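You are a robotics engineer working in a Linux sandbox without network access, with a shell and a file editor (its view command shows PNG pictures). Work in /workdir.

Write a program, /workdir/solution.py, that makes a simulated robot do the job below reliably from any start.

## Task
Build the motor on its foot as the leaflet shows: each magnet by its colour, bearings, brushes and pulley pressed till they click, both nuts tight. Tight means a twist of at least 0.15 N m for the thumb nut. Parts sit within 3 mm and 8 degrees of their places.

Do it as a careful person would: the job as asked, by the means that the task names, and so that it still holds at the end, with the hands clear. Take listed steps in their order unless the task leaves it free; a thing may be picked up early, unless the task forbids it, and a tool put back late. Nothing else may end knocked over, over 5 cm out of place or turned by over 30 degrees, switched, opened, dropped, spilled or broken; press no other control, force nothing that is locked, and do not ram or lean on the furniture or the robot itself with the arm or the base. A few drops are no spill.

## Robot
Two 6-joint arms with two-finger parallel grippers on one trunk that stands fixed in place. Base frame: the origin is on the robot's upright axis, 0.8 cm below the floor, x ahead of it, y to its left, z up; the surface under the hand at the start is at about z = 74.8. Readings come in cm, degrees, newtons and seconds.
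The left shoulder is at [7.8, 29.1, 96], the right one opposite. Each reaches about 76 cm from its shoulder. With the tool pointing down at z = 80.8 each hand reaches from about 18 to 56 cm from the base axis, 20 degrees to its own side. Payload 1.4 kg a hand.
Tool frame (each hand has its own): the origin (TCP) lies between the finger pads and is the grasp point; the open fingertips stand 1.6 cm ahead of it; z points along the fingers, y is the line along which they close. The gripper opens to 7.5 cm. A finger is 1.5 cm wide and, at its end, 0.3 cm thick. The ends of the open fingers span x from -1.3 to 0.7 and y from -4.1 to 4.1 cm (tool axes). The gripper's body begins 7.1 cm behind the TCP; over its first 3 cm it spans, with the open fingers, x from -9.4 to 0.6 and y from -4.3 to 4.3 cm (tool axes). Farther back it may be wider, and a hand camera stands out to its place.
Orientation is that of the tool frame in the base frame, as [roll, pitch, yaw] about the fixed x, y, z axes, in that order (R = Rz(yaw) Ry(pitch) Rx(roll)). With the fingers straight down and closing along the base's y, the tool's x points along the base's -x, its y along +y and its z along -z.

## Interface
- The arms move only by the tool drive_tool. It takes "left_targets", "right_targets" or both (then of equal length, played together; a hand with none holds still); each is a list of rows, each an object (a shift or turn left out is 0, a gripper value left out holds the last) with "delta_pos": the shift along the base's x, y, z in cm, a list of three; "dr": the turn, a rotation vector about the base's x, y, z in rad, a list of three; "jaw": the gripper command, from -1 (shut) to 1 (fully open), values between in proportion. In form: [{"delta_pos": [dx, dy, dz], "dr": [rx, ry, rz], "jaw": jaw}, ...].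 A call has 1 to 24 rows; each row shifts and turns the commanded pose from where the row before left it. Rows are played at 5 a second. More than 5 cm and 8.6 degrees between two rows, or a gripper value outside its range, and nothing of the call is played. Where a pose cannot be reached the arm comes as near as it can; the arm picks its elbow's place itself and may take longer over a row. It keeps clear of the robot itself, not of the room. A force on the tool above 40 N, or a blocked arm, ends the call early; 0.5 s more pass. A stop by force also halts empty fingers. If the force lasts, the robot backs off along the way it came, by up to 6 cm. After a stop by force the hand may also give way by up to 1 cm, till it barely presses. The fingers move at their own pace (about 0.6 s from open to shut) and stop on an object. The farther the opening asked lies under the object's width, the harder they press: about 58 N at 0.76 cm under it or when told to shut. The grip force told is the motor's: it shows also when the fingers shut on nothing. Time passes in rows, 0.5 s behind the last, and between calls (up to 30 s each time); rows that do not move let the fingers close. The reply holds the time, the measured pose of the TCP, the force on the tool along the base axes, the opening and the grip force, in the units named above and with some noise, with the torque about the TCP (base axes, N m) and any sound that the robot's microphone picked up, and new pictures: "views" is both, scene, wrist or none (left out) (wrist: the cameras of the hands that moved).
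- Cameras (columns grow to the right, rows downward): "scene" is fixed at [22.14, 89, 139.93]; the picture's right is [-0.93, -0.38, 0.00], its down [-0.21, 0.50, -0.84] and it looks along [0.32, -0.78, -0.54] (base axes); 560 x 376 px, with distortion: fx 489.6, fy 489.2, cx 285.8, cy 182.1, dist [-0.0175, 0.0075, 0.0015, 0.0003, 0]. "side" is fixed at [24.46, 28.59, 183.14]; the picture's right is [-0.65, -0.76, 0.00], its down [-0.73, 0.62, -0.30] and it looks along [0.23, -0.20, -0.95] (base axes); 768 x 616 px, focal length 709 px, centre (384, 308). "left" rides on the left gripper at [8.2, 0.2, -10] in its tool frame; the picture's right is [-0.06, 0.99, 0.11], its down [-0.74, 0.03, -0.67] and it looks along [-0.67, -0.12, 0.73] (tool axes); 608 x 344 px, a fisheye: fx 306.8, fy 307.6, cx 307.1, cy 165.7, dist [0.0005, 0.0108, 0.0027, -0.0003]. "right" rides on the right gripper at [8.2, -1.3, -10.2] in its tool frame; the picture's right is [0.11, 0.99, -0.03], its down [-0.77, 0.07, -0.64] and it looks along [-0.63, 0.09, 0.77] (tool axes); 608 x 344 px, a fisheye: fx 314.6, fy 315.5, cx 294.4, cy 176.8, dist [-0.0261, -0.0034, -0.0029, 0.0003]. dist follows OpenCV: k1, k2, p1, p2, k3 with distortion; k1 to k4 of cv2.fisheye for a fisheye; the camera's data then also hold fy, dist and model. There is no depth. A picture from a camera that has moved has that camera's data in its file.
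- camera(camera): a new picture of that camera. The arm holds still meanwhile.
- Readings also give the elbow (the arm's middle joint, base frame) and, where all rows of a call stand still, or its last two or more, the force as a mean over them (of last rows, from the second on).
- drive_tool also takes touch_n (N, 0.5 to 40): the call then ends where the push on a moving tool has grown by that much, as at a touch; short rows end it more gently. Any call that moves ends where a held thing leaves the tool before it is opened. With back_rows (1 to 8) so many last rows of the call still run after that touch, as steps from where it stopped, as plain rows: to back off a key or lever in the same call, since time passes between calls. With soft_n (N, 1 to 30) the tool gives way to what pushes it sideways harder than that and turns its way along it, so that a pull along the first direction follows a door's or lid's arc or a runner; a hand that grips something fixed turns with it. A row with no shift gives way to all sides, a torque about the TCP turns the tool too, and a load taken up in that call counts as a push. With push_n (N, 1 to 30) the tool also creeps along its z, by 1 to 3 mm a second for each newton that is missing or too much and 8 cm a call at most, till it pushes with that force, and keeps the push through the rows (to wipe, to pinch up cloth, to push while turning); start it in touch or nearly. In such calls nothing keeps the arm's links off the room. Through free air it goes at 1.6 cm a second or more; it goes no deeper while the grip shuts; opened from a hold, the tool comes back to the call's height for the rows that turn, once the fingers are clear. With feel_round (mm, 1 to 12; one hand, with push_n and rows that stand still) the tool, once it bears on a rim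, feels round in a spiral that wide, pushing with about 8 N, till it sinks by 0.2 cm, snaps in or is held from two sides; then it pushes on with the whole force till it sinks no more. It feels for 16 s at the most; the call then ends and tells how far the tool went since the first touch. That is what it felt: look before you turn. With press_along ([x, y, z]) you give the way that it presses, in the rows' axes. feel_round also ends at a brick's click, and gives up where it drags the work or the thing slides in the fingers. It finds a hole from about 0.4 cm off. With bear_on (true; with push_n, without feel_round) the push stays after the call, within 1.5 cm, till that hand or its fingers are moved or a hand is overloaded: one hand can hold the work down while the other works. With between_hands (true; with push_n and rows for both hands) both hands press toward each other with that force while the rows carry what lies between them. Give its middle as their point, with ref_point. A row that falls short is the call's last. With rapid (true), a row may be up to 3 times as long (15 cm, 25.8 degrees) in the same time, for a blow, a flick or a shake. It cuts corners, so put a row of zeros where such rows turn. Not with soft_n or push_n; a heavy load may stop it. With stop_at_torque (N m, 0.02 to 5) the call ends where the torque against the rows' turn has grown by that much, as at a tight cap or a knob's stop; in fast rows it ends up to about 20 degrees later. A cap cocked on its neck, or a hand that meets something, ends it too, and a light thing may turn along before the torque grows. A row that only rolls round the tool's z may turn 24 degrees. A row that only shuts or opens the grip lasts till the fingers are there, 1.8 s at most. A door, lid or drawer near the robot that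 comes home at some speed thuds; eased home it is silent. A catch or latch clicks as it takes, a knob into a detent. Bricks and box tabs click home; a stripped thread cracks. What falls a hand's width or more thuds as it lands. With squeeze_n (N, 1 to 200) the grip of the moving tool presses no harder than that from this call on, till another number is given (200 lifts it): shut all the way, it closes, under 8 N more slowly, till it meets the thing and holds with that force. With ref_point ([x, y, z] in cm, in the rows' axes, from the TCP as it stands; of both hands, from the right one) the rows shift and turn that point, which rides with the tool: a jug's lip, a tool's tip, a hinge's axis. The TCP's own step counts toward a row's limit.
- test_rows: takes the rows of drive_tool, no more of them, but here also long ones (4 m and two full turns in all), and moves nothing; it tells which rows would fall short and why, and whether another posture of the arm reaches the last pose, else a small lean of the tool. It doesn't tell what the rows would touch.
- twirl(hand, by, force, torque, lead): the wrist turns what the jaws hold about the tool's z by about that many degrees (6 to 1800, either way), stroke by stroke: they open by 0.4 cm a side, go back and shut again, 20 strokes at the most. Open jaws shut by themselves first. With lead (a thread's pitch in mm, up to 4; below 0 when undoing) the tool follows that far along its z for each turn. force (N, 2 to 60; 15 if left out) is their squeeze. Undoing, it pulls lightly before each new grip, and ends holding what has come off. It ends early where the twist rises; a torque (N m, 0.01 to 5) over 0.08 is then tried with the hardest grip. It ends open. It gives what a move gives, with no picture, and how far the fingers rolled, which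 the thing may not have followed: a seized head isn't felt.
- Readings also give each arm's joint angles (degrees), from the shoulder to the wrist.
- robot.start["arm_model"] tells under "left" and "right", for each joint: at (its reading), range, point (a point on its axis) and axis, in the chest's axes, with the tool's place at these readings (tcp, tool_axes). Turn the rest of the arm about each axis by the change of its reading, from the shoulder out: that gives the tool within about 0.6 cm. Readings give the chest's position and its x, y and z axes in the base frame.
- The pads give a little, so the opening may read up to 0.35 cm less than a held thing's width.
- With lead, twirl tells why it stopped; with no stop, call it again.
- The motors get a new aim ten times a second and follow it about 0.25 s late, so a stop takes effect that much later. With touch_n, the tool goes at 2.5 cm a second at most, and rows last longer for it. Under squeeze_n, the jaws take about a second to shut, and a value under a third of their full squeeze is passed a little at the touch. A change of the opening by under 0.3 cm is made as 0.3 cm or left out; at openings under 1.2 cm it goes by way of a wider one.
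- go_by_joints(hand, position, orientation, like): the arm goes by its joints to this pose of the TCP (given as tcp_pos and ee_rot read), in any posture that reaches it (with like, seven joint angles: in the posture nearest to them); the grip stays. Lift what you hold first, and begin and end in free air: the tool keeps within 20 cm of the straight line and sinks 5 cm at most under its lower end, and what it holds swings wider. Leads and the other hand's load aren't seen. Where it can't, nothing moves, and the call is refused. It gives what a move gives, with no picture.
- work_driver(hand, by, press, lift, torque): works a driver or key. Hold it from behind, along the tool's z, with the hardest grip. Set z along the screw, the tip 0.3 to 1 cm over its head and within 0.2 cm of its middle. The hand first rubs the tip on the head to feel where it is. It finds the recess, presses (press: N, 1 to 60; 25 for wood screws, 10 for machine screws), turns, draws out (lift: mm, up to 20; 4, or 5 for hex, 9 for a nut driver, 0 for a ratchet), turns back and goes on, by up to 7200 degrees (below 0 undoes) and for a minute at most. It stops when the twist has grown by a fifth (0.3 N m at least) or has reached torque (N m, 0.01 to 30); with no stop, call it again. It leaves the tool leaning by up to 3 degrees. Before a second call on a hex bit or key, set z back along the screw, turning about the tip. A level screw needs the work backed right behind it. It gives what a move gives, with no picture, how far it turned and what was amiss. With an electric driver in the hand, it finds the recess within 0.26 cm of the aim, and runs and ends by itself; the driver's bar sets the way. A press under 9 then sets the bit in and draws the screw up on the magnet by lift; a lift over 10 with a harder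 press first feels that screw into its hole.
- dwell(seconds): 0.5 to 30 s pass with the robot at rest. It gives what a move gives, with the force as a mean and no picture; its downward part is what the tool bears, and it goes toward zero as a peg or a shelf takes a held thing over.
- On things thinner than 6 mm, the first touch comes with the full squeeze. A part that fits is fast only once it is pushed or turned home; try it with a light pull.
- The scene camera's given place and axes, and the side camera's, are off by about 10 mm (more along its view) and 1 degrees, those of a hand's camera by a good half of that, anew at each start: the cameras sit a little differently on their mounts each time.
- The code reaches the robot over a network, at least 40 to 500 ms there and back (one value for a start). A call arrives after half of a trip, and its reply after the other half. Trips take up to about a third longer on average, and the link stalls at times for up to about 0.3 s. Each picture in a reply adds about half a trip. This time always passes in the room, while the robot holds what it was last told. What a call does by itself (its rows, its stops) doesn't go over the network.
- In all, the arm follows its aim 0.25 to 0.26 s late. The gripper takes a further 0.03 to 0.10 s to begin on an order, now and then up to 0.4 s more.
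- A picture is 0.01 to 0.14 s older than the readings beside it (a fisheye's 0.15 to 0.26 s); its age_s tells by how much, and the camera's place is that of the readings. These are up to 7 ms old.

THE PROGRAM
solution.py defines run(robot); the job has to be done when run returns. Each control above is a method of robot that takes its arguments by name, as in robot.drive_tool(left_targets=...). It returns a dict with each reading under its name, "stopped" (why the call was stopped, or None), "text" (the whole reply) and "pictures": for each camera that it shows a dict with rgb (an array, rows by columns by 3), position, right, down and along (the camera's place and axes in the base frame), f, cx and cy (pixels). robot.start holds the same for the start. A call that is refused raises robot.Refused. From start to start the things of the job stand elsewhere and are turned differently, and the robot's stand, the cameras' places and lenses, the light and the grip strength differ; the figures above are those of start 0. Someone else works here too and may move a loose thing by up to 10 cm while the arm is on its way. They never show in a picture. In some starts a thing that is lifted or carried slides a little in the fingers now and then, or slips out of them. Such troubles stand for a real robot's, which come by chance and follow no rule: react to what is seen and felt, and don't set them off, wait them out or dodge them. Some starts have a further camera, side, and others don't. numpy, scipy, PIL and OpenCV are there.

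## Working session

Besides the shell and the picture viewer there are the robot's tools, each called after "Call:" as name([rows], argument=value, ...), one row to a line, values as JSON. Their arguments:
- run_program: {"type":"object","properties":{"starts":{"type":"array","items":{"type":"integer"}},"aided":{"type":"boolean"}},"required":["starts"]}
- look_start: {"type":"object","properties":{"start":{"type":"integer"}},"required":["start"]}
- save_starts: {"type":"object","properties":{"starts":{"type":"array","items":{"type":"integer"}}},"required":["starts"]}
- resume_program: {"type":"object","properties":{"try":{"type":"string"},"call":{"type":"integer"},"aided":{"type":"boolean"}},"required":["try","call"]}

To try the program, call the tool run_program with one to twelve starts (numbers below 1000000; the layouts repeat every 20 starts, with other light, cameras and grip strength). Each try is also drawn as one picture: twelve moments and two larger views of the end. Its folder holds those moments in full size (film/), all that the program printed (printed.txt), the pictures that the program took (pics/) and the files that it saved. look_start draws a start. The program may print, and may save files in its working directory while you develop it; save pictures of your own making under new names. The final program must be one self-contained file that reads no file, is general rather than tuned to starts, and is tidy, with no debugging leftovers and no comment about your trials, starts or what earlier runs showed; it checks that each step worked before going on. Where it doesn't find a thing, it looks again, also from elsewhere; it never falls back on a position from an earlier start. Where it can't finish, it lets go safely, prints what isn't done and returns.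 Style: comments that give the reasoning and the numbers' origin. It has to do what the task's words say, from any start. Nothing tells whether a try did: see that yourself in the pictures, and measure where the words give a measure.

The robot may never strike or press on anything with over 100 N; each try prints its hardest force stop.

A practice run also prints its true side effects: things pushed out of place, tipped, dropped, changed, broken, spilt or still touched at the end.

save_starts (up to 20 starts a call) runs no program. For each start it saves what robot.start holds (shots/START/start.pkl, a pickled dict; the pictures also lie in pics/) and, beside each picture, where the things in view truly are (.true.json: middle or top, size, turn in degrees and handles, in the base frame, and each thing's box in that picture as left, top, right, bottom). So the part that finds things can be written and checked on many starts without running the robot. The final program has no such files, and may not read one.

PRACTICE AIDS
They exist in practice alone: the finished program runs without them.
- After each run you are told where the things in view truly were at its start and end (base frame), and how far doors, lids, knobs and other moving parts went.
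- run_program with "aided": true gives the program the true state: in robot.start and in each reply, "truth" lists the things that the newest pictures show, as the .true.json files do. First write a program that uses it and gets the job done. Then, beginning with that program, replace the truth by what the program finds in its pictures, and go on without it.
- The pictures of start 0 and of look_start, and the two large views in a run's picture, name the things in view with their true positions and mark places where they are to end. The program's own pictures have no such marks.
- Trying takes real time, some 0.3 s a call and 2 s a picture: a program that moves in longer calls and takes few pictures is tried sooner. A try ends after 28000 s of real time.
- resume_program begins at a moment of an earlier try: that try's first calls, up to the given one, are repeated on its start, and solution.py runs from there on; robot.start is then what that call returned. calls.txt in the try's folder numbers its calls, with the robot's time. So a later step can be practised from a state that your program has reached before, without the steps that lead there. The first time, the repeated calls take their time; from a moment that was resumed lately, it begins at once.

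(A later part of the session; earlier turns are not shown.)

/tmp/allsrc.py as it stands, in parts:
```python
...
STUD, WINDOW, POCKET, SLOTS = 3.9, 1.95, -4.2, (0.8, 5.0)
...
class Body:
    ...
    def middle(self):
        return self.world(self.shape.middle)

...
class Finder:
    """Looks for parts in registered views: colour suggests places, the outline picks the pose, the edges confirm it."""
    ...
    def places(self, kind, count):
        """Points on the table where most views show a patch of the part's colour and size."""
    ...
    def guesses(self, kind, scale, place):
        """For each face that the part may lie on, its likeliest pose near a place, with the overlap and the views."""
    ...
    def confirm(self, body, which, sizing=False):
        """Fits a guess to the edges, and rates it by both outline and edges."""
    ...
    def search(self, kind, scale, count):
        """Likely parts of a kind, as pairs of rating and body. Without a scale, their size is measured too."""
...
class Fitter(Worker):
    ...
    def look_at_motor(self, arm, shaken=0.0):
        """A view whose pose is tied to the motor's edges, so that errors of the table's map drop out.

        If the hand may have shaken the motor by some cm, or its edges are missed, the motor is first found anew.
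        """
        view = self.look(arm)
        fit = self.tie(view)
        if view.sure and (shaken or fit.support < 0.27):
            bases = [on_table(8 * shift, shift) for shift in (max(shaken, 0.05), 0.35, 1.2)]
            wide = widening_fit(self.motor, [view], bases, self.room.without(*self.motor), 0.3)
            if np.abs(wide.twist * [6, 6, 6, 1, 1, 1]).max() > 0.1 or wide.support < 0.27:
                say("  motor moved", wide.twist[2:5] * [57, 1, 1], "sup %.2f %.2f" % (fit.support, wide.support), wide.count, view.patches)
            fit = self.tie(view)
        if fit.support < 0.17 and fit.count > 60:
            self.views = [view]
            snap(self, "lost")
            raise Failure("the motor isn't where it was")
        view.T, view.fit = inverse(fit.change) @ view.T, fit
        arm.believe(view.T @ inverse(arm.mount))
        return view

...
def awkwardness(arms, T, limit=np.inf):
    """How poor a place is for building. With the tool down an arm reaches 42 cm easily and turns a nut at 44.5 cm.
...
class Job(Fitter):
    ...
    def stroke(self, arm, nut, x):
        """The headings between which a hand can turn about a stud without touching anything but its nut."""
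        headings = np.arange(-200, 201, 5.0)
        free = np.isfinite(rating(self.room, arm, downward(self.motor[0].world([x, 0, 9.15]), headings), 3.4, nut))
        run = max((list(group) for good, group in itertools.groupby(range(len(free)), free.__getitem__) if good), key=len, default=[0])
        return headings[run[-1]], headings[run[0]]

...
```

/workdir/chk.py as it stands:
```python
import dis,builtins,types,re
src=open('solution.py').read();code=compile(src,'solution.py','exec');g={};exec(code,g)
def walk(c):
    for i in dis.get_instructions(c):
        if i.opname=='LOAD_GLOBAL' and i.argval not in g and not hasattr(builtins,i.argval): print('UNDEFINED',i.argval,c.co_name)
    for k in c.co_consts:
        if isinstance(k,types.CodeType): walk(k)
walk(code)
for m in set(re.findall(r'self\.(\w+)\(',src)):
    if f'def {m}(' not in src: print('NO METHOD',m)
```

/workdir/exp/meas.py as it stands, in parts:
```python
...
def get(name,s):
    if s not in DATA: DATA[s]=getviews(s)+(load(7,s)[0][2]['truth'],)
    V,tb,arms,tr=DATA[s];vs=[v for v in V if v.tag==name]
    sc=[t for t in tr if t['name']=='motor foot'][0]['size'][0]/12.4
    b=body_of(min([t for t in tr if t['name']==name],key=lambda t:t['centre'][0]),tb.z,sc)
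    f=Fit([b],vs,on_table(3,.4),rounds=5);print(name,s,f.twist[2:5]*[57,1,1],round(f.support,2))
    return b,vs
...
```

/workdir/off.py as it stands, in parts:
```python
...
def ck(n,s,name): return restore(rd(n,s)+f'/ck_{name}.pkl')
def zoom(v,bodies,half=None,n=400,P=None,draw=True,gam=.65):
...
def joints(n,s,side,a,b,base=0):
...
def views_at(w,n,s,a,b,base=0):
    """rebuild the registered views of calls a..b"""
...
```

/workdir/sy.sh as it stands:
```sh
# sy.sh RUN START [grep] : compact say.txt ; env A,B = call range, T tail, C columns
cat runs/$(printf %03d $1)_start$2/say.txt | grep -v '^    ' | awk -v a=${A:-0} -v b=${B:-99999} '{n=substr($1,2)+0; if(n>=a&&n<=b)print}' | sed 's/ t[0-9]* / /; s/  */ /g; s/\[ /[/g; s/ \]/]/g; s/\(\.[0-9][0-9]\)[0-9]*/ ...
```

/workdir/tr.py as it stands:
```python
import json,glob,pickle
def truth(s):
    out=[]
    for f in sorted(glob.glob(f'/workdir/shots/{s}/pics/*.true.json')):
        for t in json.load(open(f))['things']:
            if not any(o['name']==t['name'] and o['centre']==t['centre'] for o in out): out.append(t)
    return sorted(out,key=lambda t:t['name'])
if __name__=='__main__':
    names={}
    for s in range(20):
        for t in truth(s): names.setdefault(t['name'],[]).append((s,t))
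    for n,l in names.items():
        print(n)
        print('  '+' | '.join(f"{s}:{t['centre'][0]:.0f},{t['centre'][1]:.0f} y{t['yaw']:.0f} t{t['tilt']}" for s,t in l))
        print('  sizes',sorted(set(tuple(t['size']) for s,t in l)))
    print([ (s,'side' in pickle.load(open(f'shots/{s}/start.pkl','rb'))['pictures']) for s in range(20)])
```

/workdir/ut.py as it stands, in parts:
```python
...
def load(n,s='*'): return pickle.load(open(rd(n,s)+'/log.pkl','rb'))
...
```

View /tmp/a.png

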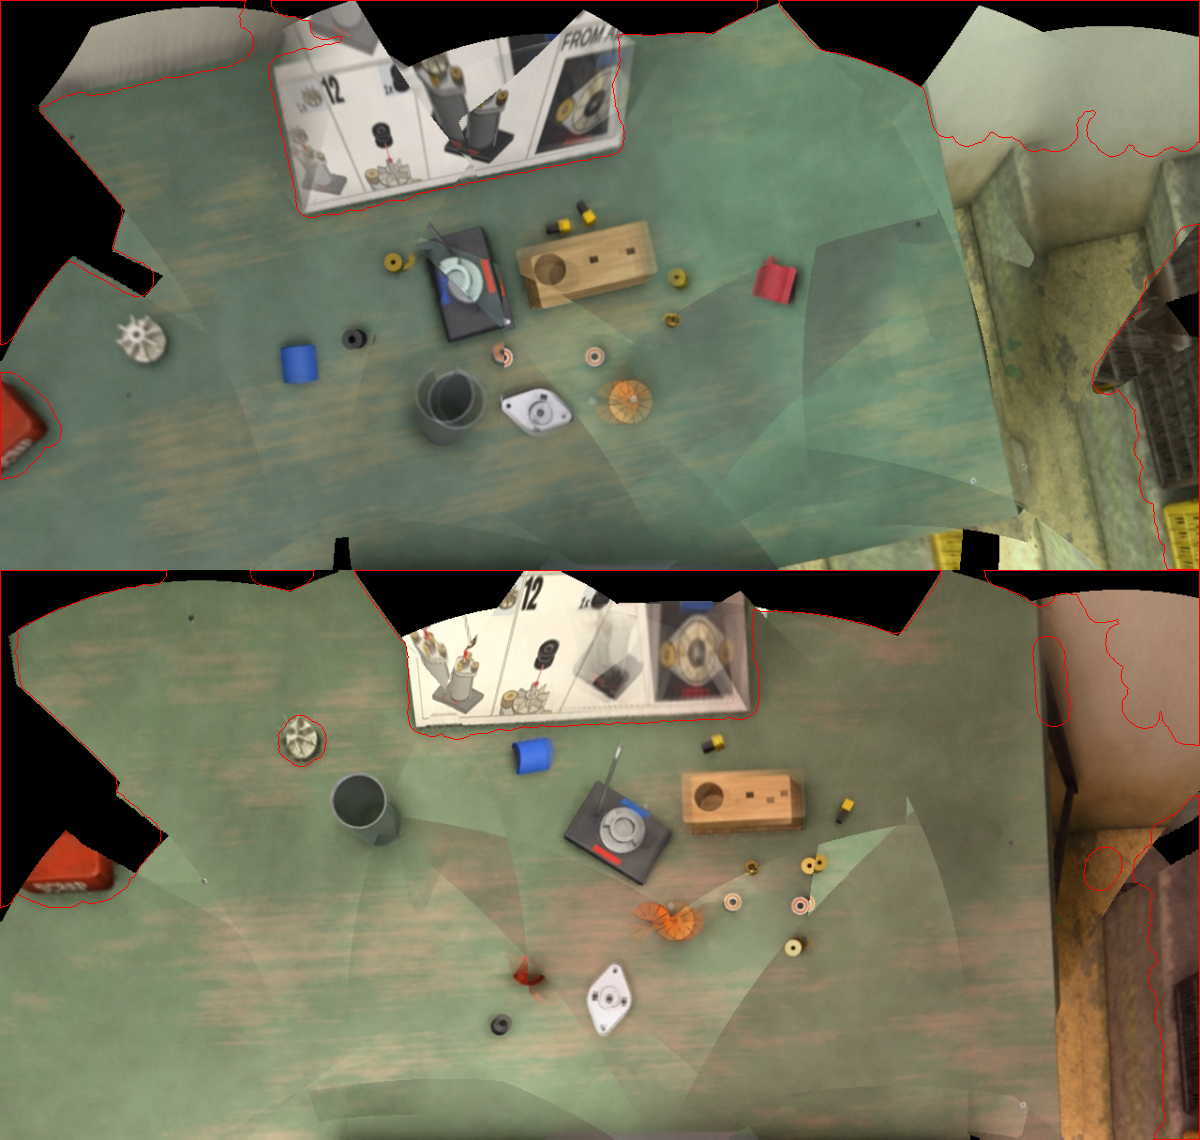

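```bash
cd /workdir && export OMP_NUM_THREADS=1 && A=973 B=1030 C=150 sh sy.sh 32 54 | sed 's/ <.*//' | tail -n +6 | head -22; cat > t_.py <<'E'
from off import *
joints(32,54,'left',998,1003)
L=load(32,54)
def show(j):
    for k in range(j,j+40):
        T=L[k][2].get('truth')
        if T: print(k,[(t['name'][:6],t['centre'],t['tilt'],t['yaw']) for t in T if any(n in t['name'] for n in('magnet','bearing','armat','can')) and abs(t['centre'][0]-34.4)<3]);return
for j in (990,1001,1003,1026): show(j)
w=ck(32,20,'00');V=views_at(w,32,20,1,43)
F=Finder(w.room,V,w.room.bodies)
print(F.places('fan',5))
print([(round(m,2),b.middle().round(1),b.T[2,2].round(),np.round(b.info,2)) for m,b in F.search('fan',w.scale,1)])
for sh,b,wh in F.guesses('fan',w.scale,np.array([68.4,47.6,w.table.z])): print(sh,wh,F.confirm(b,wh),b.info,b.middle())
E
python3 t_.py | cut -c1-330 | head -30; A=93 B=1160 T=30 C=120 sh sy.sh 32 30 'motor moved|=====|FAIL' | sed 's/ <.*//; s/motor moved//; s/sup.*//; s/=====//' | paste -sd' '
```

```text
#980 refit [-.01 -.02 -.01] err [.17 .05 -.06] [.01 .01 -.05]
#982 width 6.07 6.16 skew -0 moved [. .01 -.03 -.] sup .53
#988 weight 1.1 hold change [.25 -.25 -.19 -.16 -.02 .23] sup .44 562 [.15 .12 .11 .08 .04 .06]
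#988 vague .30
#991 weight 1.1 hold change [.3 -.58 -.34 -.14 -.02 .22] sup .41 683 [.14 .1 .1 .07 .04 .05]
#991 vague .07
#991 armature [-.38 .37 . -. -.01 .02] sup .56 [-.39 -.07]
#999 aimed 1.1 [-.01 . .] h .53 [-.19 -.83 .49]
#1001 enter (0, 0) at [-.07 .05 -.36]
#1002 TEXT ['heard: pop'] ['heard']
#1004 weight 1.1 hold change [.06 -.05 .06 -.06 -.01 .07] sup .39 535 [.22 .17 .11 .16 .04 .16]
#1004 vague .03
#1022 aimed 2.4 [.02 .04 .] h .38 [-.06 -.34 -.24]
#1024 motor moved [.07 .16 .04] sup .44 .47 491 100
#1024 enter (0, 0) at [.08 .02 -.87]
#1026 sunk to [.19 .01 -.16]
#1030 CHECK shield [-.72 -.03 -.51 .06 -.02 .01] sup .49 487
#1030 CHECKPOINT 08
#1030 ===== 9 the upper bearing
#1030 fetch bearing hops 1 cost 5.7 .4s
[ 29.2  15.7 102.5  55.3  96.   43.4]
998 1 c   0.0   0.0   0.0   0.0   0.0   0.0  q   0.0   0.0   0.0   0.0   0.0   0.0 F   2  -1  -3
999 camera
1000 7 c  -0.1   4.8  -0.0   0.1   0.7   0.0  q   0.0   1.8   0.0   0.1   0.1   0.0 F  -6   3   1
1001 camera
1002 8 c  -1.0   5.4   5.4  -6.9  -0.5  -1.8  q  -0.5   0.8   1.5  -4.1  -1.0  -1.3 F   2  -2  19
1003 camera
990 [('copper', [34.4, 13.0, 82.2], 0, -78.0), ('steel ', [34.4, 13.0, 79.5], 0, 1.0), ('ball b', [34.4, 13.0, 76.8], 0, -174.0), ('red ma', [34.9, 11.2, 78.6], 0, 17.0), ('blue m', [33.9, 14.7, 78.6], 0, 16.0)]
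1001 [('copper', [34.4, 13.0, 82.2], 0, -78.0), ('steel ', [34.4, 13.0, 79.5], 0, 1.0), ('ball b', [34.4, 13.0, 76.8], 0, -174.0), ('red ma', [34.9, 11.2, 78.6], 0, 17.0), ('blue m', [33.9, 14.7, 78.6], 0, 16.0)]
1003 [('copper', [34.8, 12.7, 82.3], 5, -78.0), ('steel ', [34.5, 12.9, 79.6], 1, 2.0), ('ball b', [34.4, 13.0, 76.8], 0, -174.0), ('red ma', [35.0, 11.1, 78.6], 3, 17.0), ('blue m', [33.9, 14.7, 78.6], 0, 16.0)]
1026 [('copper', [34.4, 13.0, 82.2], 0, -78.0), ('steel ', [34.4, 12.9, 79.5], 0, 2.0), ('ball b', [34.4, 13.0, 76.8], 0, -174.0), ('red ma', [34.9, 11.2, 78.6], 0, 17.0), ('blue m', [33.9, 14.7, 78.6], 0, 16.0)]
[array([ 72.19, -10.31,  74.62]), array([70.19, 30.19, 74.62]), array([71.69, -6.81, 74.62]), array([71.19, -0.31, 74.62]), array([70.69, 10.69, 74.62])]
[(np.float64(0.09), array([ 74.4, -10.5,  75.6]), np.float64(1.0), array([0.49, 0.12])), (np.float64(0.13), array([72.4, 30.5, 75.6]), np.float64(-1.0), array([0.57, 0.18])), (np.float64(0.09), array([73.5, -9.9, 75.6]), np.float64(1.0), array([0.45, 0.12])), (np.float64(0.08), array([73.1,  1. , 75.6]), np.float64(1.0), array([
0.421705099975418 [np.int64(2), np.int64(1), np.int64(9)] 0.4871844759566924 (np.float64(0.43242131596810274), np.float64(0.5488830102693292)) [68.6  47.57 75.6 ]
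0.4121854257622546 [np.int64(2), np.int64(1), np.int64(9)] 0.3217699328904649 (np.float64(0.4130633665204196), np.float64(0.3916465142825128)) [68.54 47.55 75.6 ]
#93  2 the lower bearing #176  3 the red magnet #216  [18.5 1.95 -1.16]  #236  4 the blue magnet #327  5 the armature #442  6 the spacer #484  7 the can #543  8 the shield #618  9 the upper bearing #686  10 the first brush #799  11 the second brush #917  12 the first nut #1132  13 the second nut #1149 FAILURE the nut slipped out ['start_nut', 'bring', 'fetch', 'set_down', 'go', 'follow', 'play']
```

```bash
cd /workdir && export OMP_NUM_THREADS=1 && A=176 B=236 C=150 sh sy.sh 32 30 | sed 's/ <.*//' | tail -n +3 | head -20; cat > t_.py <<'E'
from off import *
joints(32,30,'left',206,216)
joints(32,30,'right',206,216)
w=ck(32,30,'02')
V=views_at(w,32,30,205,221)
ims=[]
for v in V[-4:]:
    im=zoom(v,w.motor,half=10,n=300);cv2.putText(im,'%d %s'%(v.call,v.arm.side),(5,15),0,.5,(0,255,255));ims.append(im)
cv2.imwrite('/tmp/a.png',np.hstack(ims))
w=ck(32,30,'12');print(awkwardness(w.arms,w.motor[0].T),[[w.stroke(a,None,x) for a in w.arms] for x in (STUD,-STUD)],[a.kin.base for a in w.arms])
E
python3 t_.py | cut -c1-330 | grep -v 'camera\|drive_tool' | head -30
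```

```text
#176 fetch red magnet hops 3 cost 11.5 1.1s
#180 pick red magnet left lean 45 open 6.2 [-.01 -.02 -.02 .02] sup .43
#188 refit [-.01 .01 .02] err [-.07 -.07 -.28] [-.01 . -.]
#190 width 4.31 4.39 skew 0 moved [.01 .02 -. .02] sup .49
#194 weight .7 hold change [.61 .09 .02 .02 -.01 -.01] sup .58 78 [.16 .24 .24 .14 .18 1.29]
#198 down [-.5 .75 .15 -.17 -.12 -.09]
#201 rests [-. .05 .19 .01] sup .55
#201 fetch red magnet hops 1 cost 6.1 .4s
#204 pick red magnet left lean 22 open 5.0 [-.02 -.02 -.02 .] sup .52
#209 refit [-. -. -.] err [.03 .02 -.27] [-. .02 .06]
#211 width 4.31 4.39 skew 0 moved [-.02 -.01 .01 -.] sup .50
#216 motor moved [18.5 1.95 -1.16] sup .05 .39 573 67
#220 weight .7 hold change [.1 -2.02 -.95 -.2 -.04 .03] sup .56 186 [.24 .17 .35 .08 .13 .12]
#220 vague .05
#231 aimed 1.1 [.01 .03 .] h .65 [-.23 .11 -.68]
#232 TEXT ['heard: snap'] ['heard']
#236 CHECK red magnet [-1.9 .5 1.26 -.03 -.14 -.08] sup .51 170
#236 CHECKPOINT 03
#236 ===== 4 the blue magnet
#236 fetch blue magnet hops 3 cost 9.4 2.2s
[ 15.5  52.8  69.2  66.3 111.7 103.1]
206 6 c   0.0   0.0   0.0   0.0   0.0   0.0  q   0.0   0.0   0.0   0.0   0.0   0.0 F  -0   1   2
208 1 c  -0.2  -1.5   0.0  -0.1   0.0   0.0  q   0.0   0.0   0.6  -0.5   0.0   0.0 F   4  -1   1
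209 1 c  -0.2  -1.5  -0.5  -0.2   0.0   0.0  q   0.0   0.0   0.8  -1.1   0.0   0.0 F   5  -1   1
210 3 c  -0.1  -1.6  -0.4   0.2   0.0   0.1  q   0.0   0.0   0.7  -1.0   0.0   0.0 F   2  -0  -0
212 8 c  -0.1  -5.5  -4.7   6.6   0.1   0.0  q  -0.1  -2.0  -2.4   4.9   0.0   0.0 F  -1   0  -4
213 24 c  16.1 -13.3   2.7   3.4 -23.4 -71.3  q  12.0 -19.0  18.3 -13.1 -18.8 -76.6 F  10  -5  -0
214 19 c  24.8 -21.0  15.0  -1.3 -41.4 -139.4  q  22.2 -30.3  36.0 -28.1 -35.2 -142.9 F   7  -4  -0
215 9 c  24.8 -14.8  17.8  -7.4 -39.4 -139.4  q  22.6 -27.5  39.6 -34.6 -34.4 -143.1 F   1  -0   3
2.24629744147525 [[(np.float64(-30.0), np.float64(-160.0)), (np.float64(165.0), np.float64(90.0))], [(np.float64(80.0), np.float64(-85.0)), (np.float64(-35.0), np.float64(-70.0))]] [array([ 5.99, 29.99, 91.93]), array([  6.01, -30.01,  91.93])]
```

View /tmp/a.png

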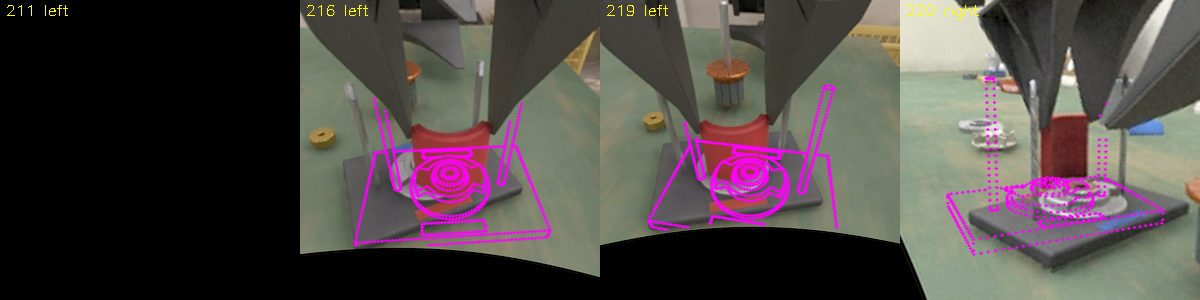

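```bash
cd /workdir && ls && wc -l src/*.py && cat mk.sh && cat exp/full.py exp/cfg.py exp/aid.py | head -150
```

```text
cam.py
chk.py
ed.py
exp
mk.sh
mk2.sh
mkall.sh
mock.py
off.py
pics
runs
shots
solution.py
src
start0
sy.sh
t_.py
tr.py
ut.py
   152 src/a_geom.py
    55 src/b_view.py
   223 src/c_arm.py
   240 src/d_shapes.py
   268 src/e_table.py
   179 src/f_fit.py
   137 src/g_room.py
   249 src/h_grasp.py
   207 src/i_find.py
    65 src/i_watch.py
   532 src/j_hands.py
   222 src/k_fitter.py
    79 src/l_drag.py
   333 src/m_job.py
  2941 total
cat src/*.py exp/dev.py "$@" > solution.py; python3 chk.py

def main(r):
    S=int(os.getcwd().split('_start')[1].split('_')[0]);n,k0=RES.get(S,(0,-1)) if r.start['clock']>0 or 'mock' in os.getcwd() else (0,-1)
    w=resume(r,n,'%02d'%k0) if n else Job(r)
    for k,(name,*step) in enumerate(w.steps()):
        if k<=k0 or k>LAST: continue
        say('=====',k,name)
        if not w.attempt(*step): print('GAVE UP',name);break
        checkpoint('%02d'%k,w)
    w.withdraw()
    print('clicks',w.clicks(),w.flaws)
RES={};LAST=99;TRIES=5

def populate(w,V,truth):
    f=[t for t in truth if t['name']=='motor foot'][0];w.scale=sc=f['size'][0]/12.4;dz=w.table.z-f['foot_top_z'][0]
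    w.room.bodies=[body_of(t,dz,sc) for t in truth if t['name'] in KIND and t['centre'][1]<69]
    for b in w.room.bodies:
        vs=sorted([v for v in V if v.shows(v.project(b.middle()[None]))[0]],key=lambda v:np.linalg.norm(v.T[:3,3]-b.middle()))[:3]
        Fit([b],vs,on_table(2,.3),w.room.without(b))
    w.room.map_unknown()
def alltruth(r):
    out=[]
    for _,_,o in r.log:
        for t in o.get('truth') or []:
            if not any(u['name']==t['name'] and np.linalg.norm(np.subtract(u['centre'],t['centre']))<.5 for u in out): out.append(t)
    return out
def part(w,kind,i=0): return [b for b in w.room.bodies if b.kind==kind][i]
def tr(*names): return ' '.join('<%s %s y%d t%d %s>'%(t['name'][-4:],t['centre'][:2],t['yaw'],t['tilt'],t['foot_top_z']) for t in ROBOT.truth or [] if any(n in t['name'] for n in names)).replace(',','')
def resume(r,run,name):
    import glob
    s=os.getcwd().split('_start')[1].split('_')[0]
    global BASE
    d=f'/workdir/runs/{run:03d}_start{s}';BASE=int([l for l in open(d+'/say.txt') if l.strip().endswith('CHECKPOINT '+name)][-1].split()[0][1:])
    return restore(d+f'/ck_{name}.pkl')

SN=[0]
def snap(w,name):
    SN[0]+=1
    for v in w.views: v.floats=None
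    with open(f"snap_{SN[0]:02d}_{name.replace(' ','')}.pkl","wb") as f: P(f).dump((w.views,w.room.bodies,[(a.held,a.hold) for a in w.arms]))

View.sure=True;Worker.flaws=[];Worker.block_drawn=False
```

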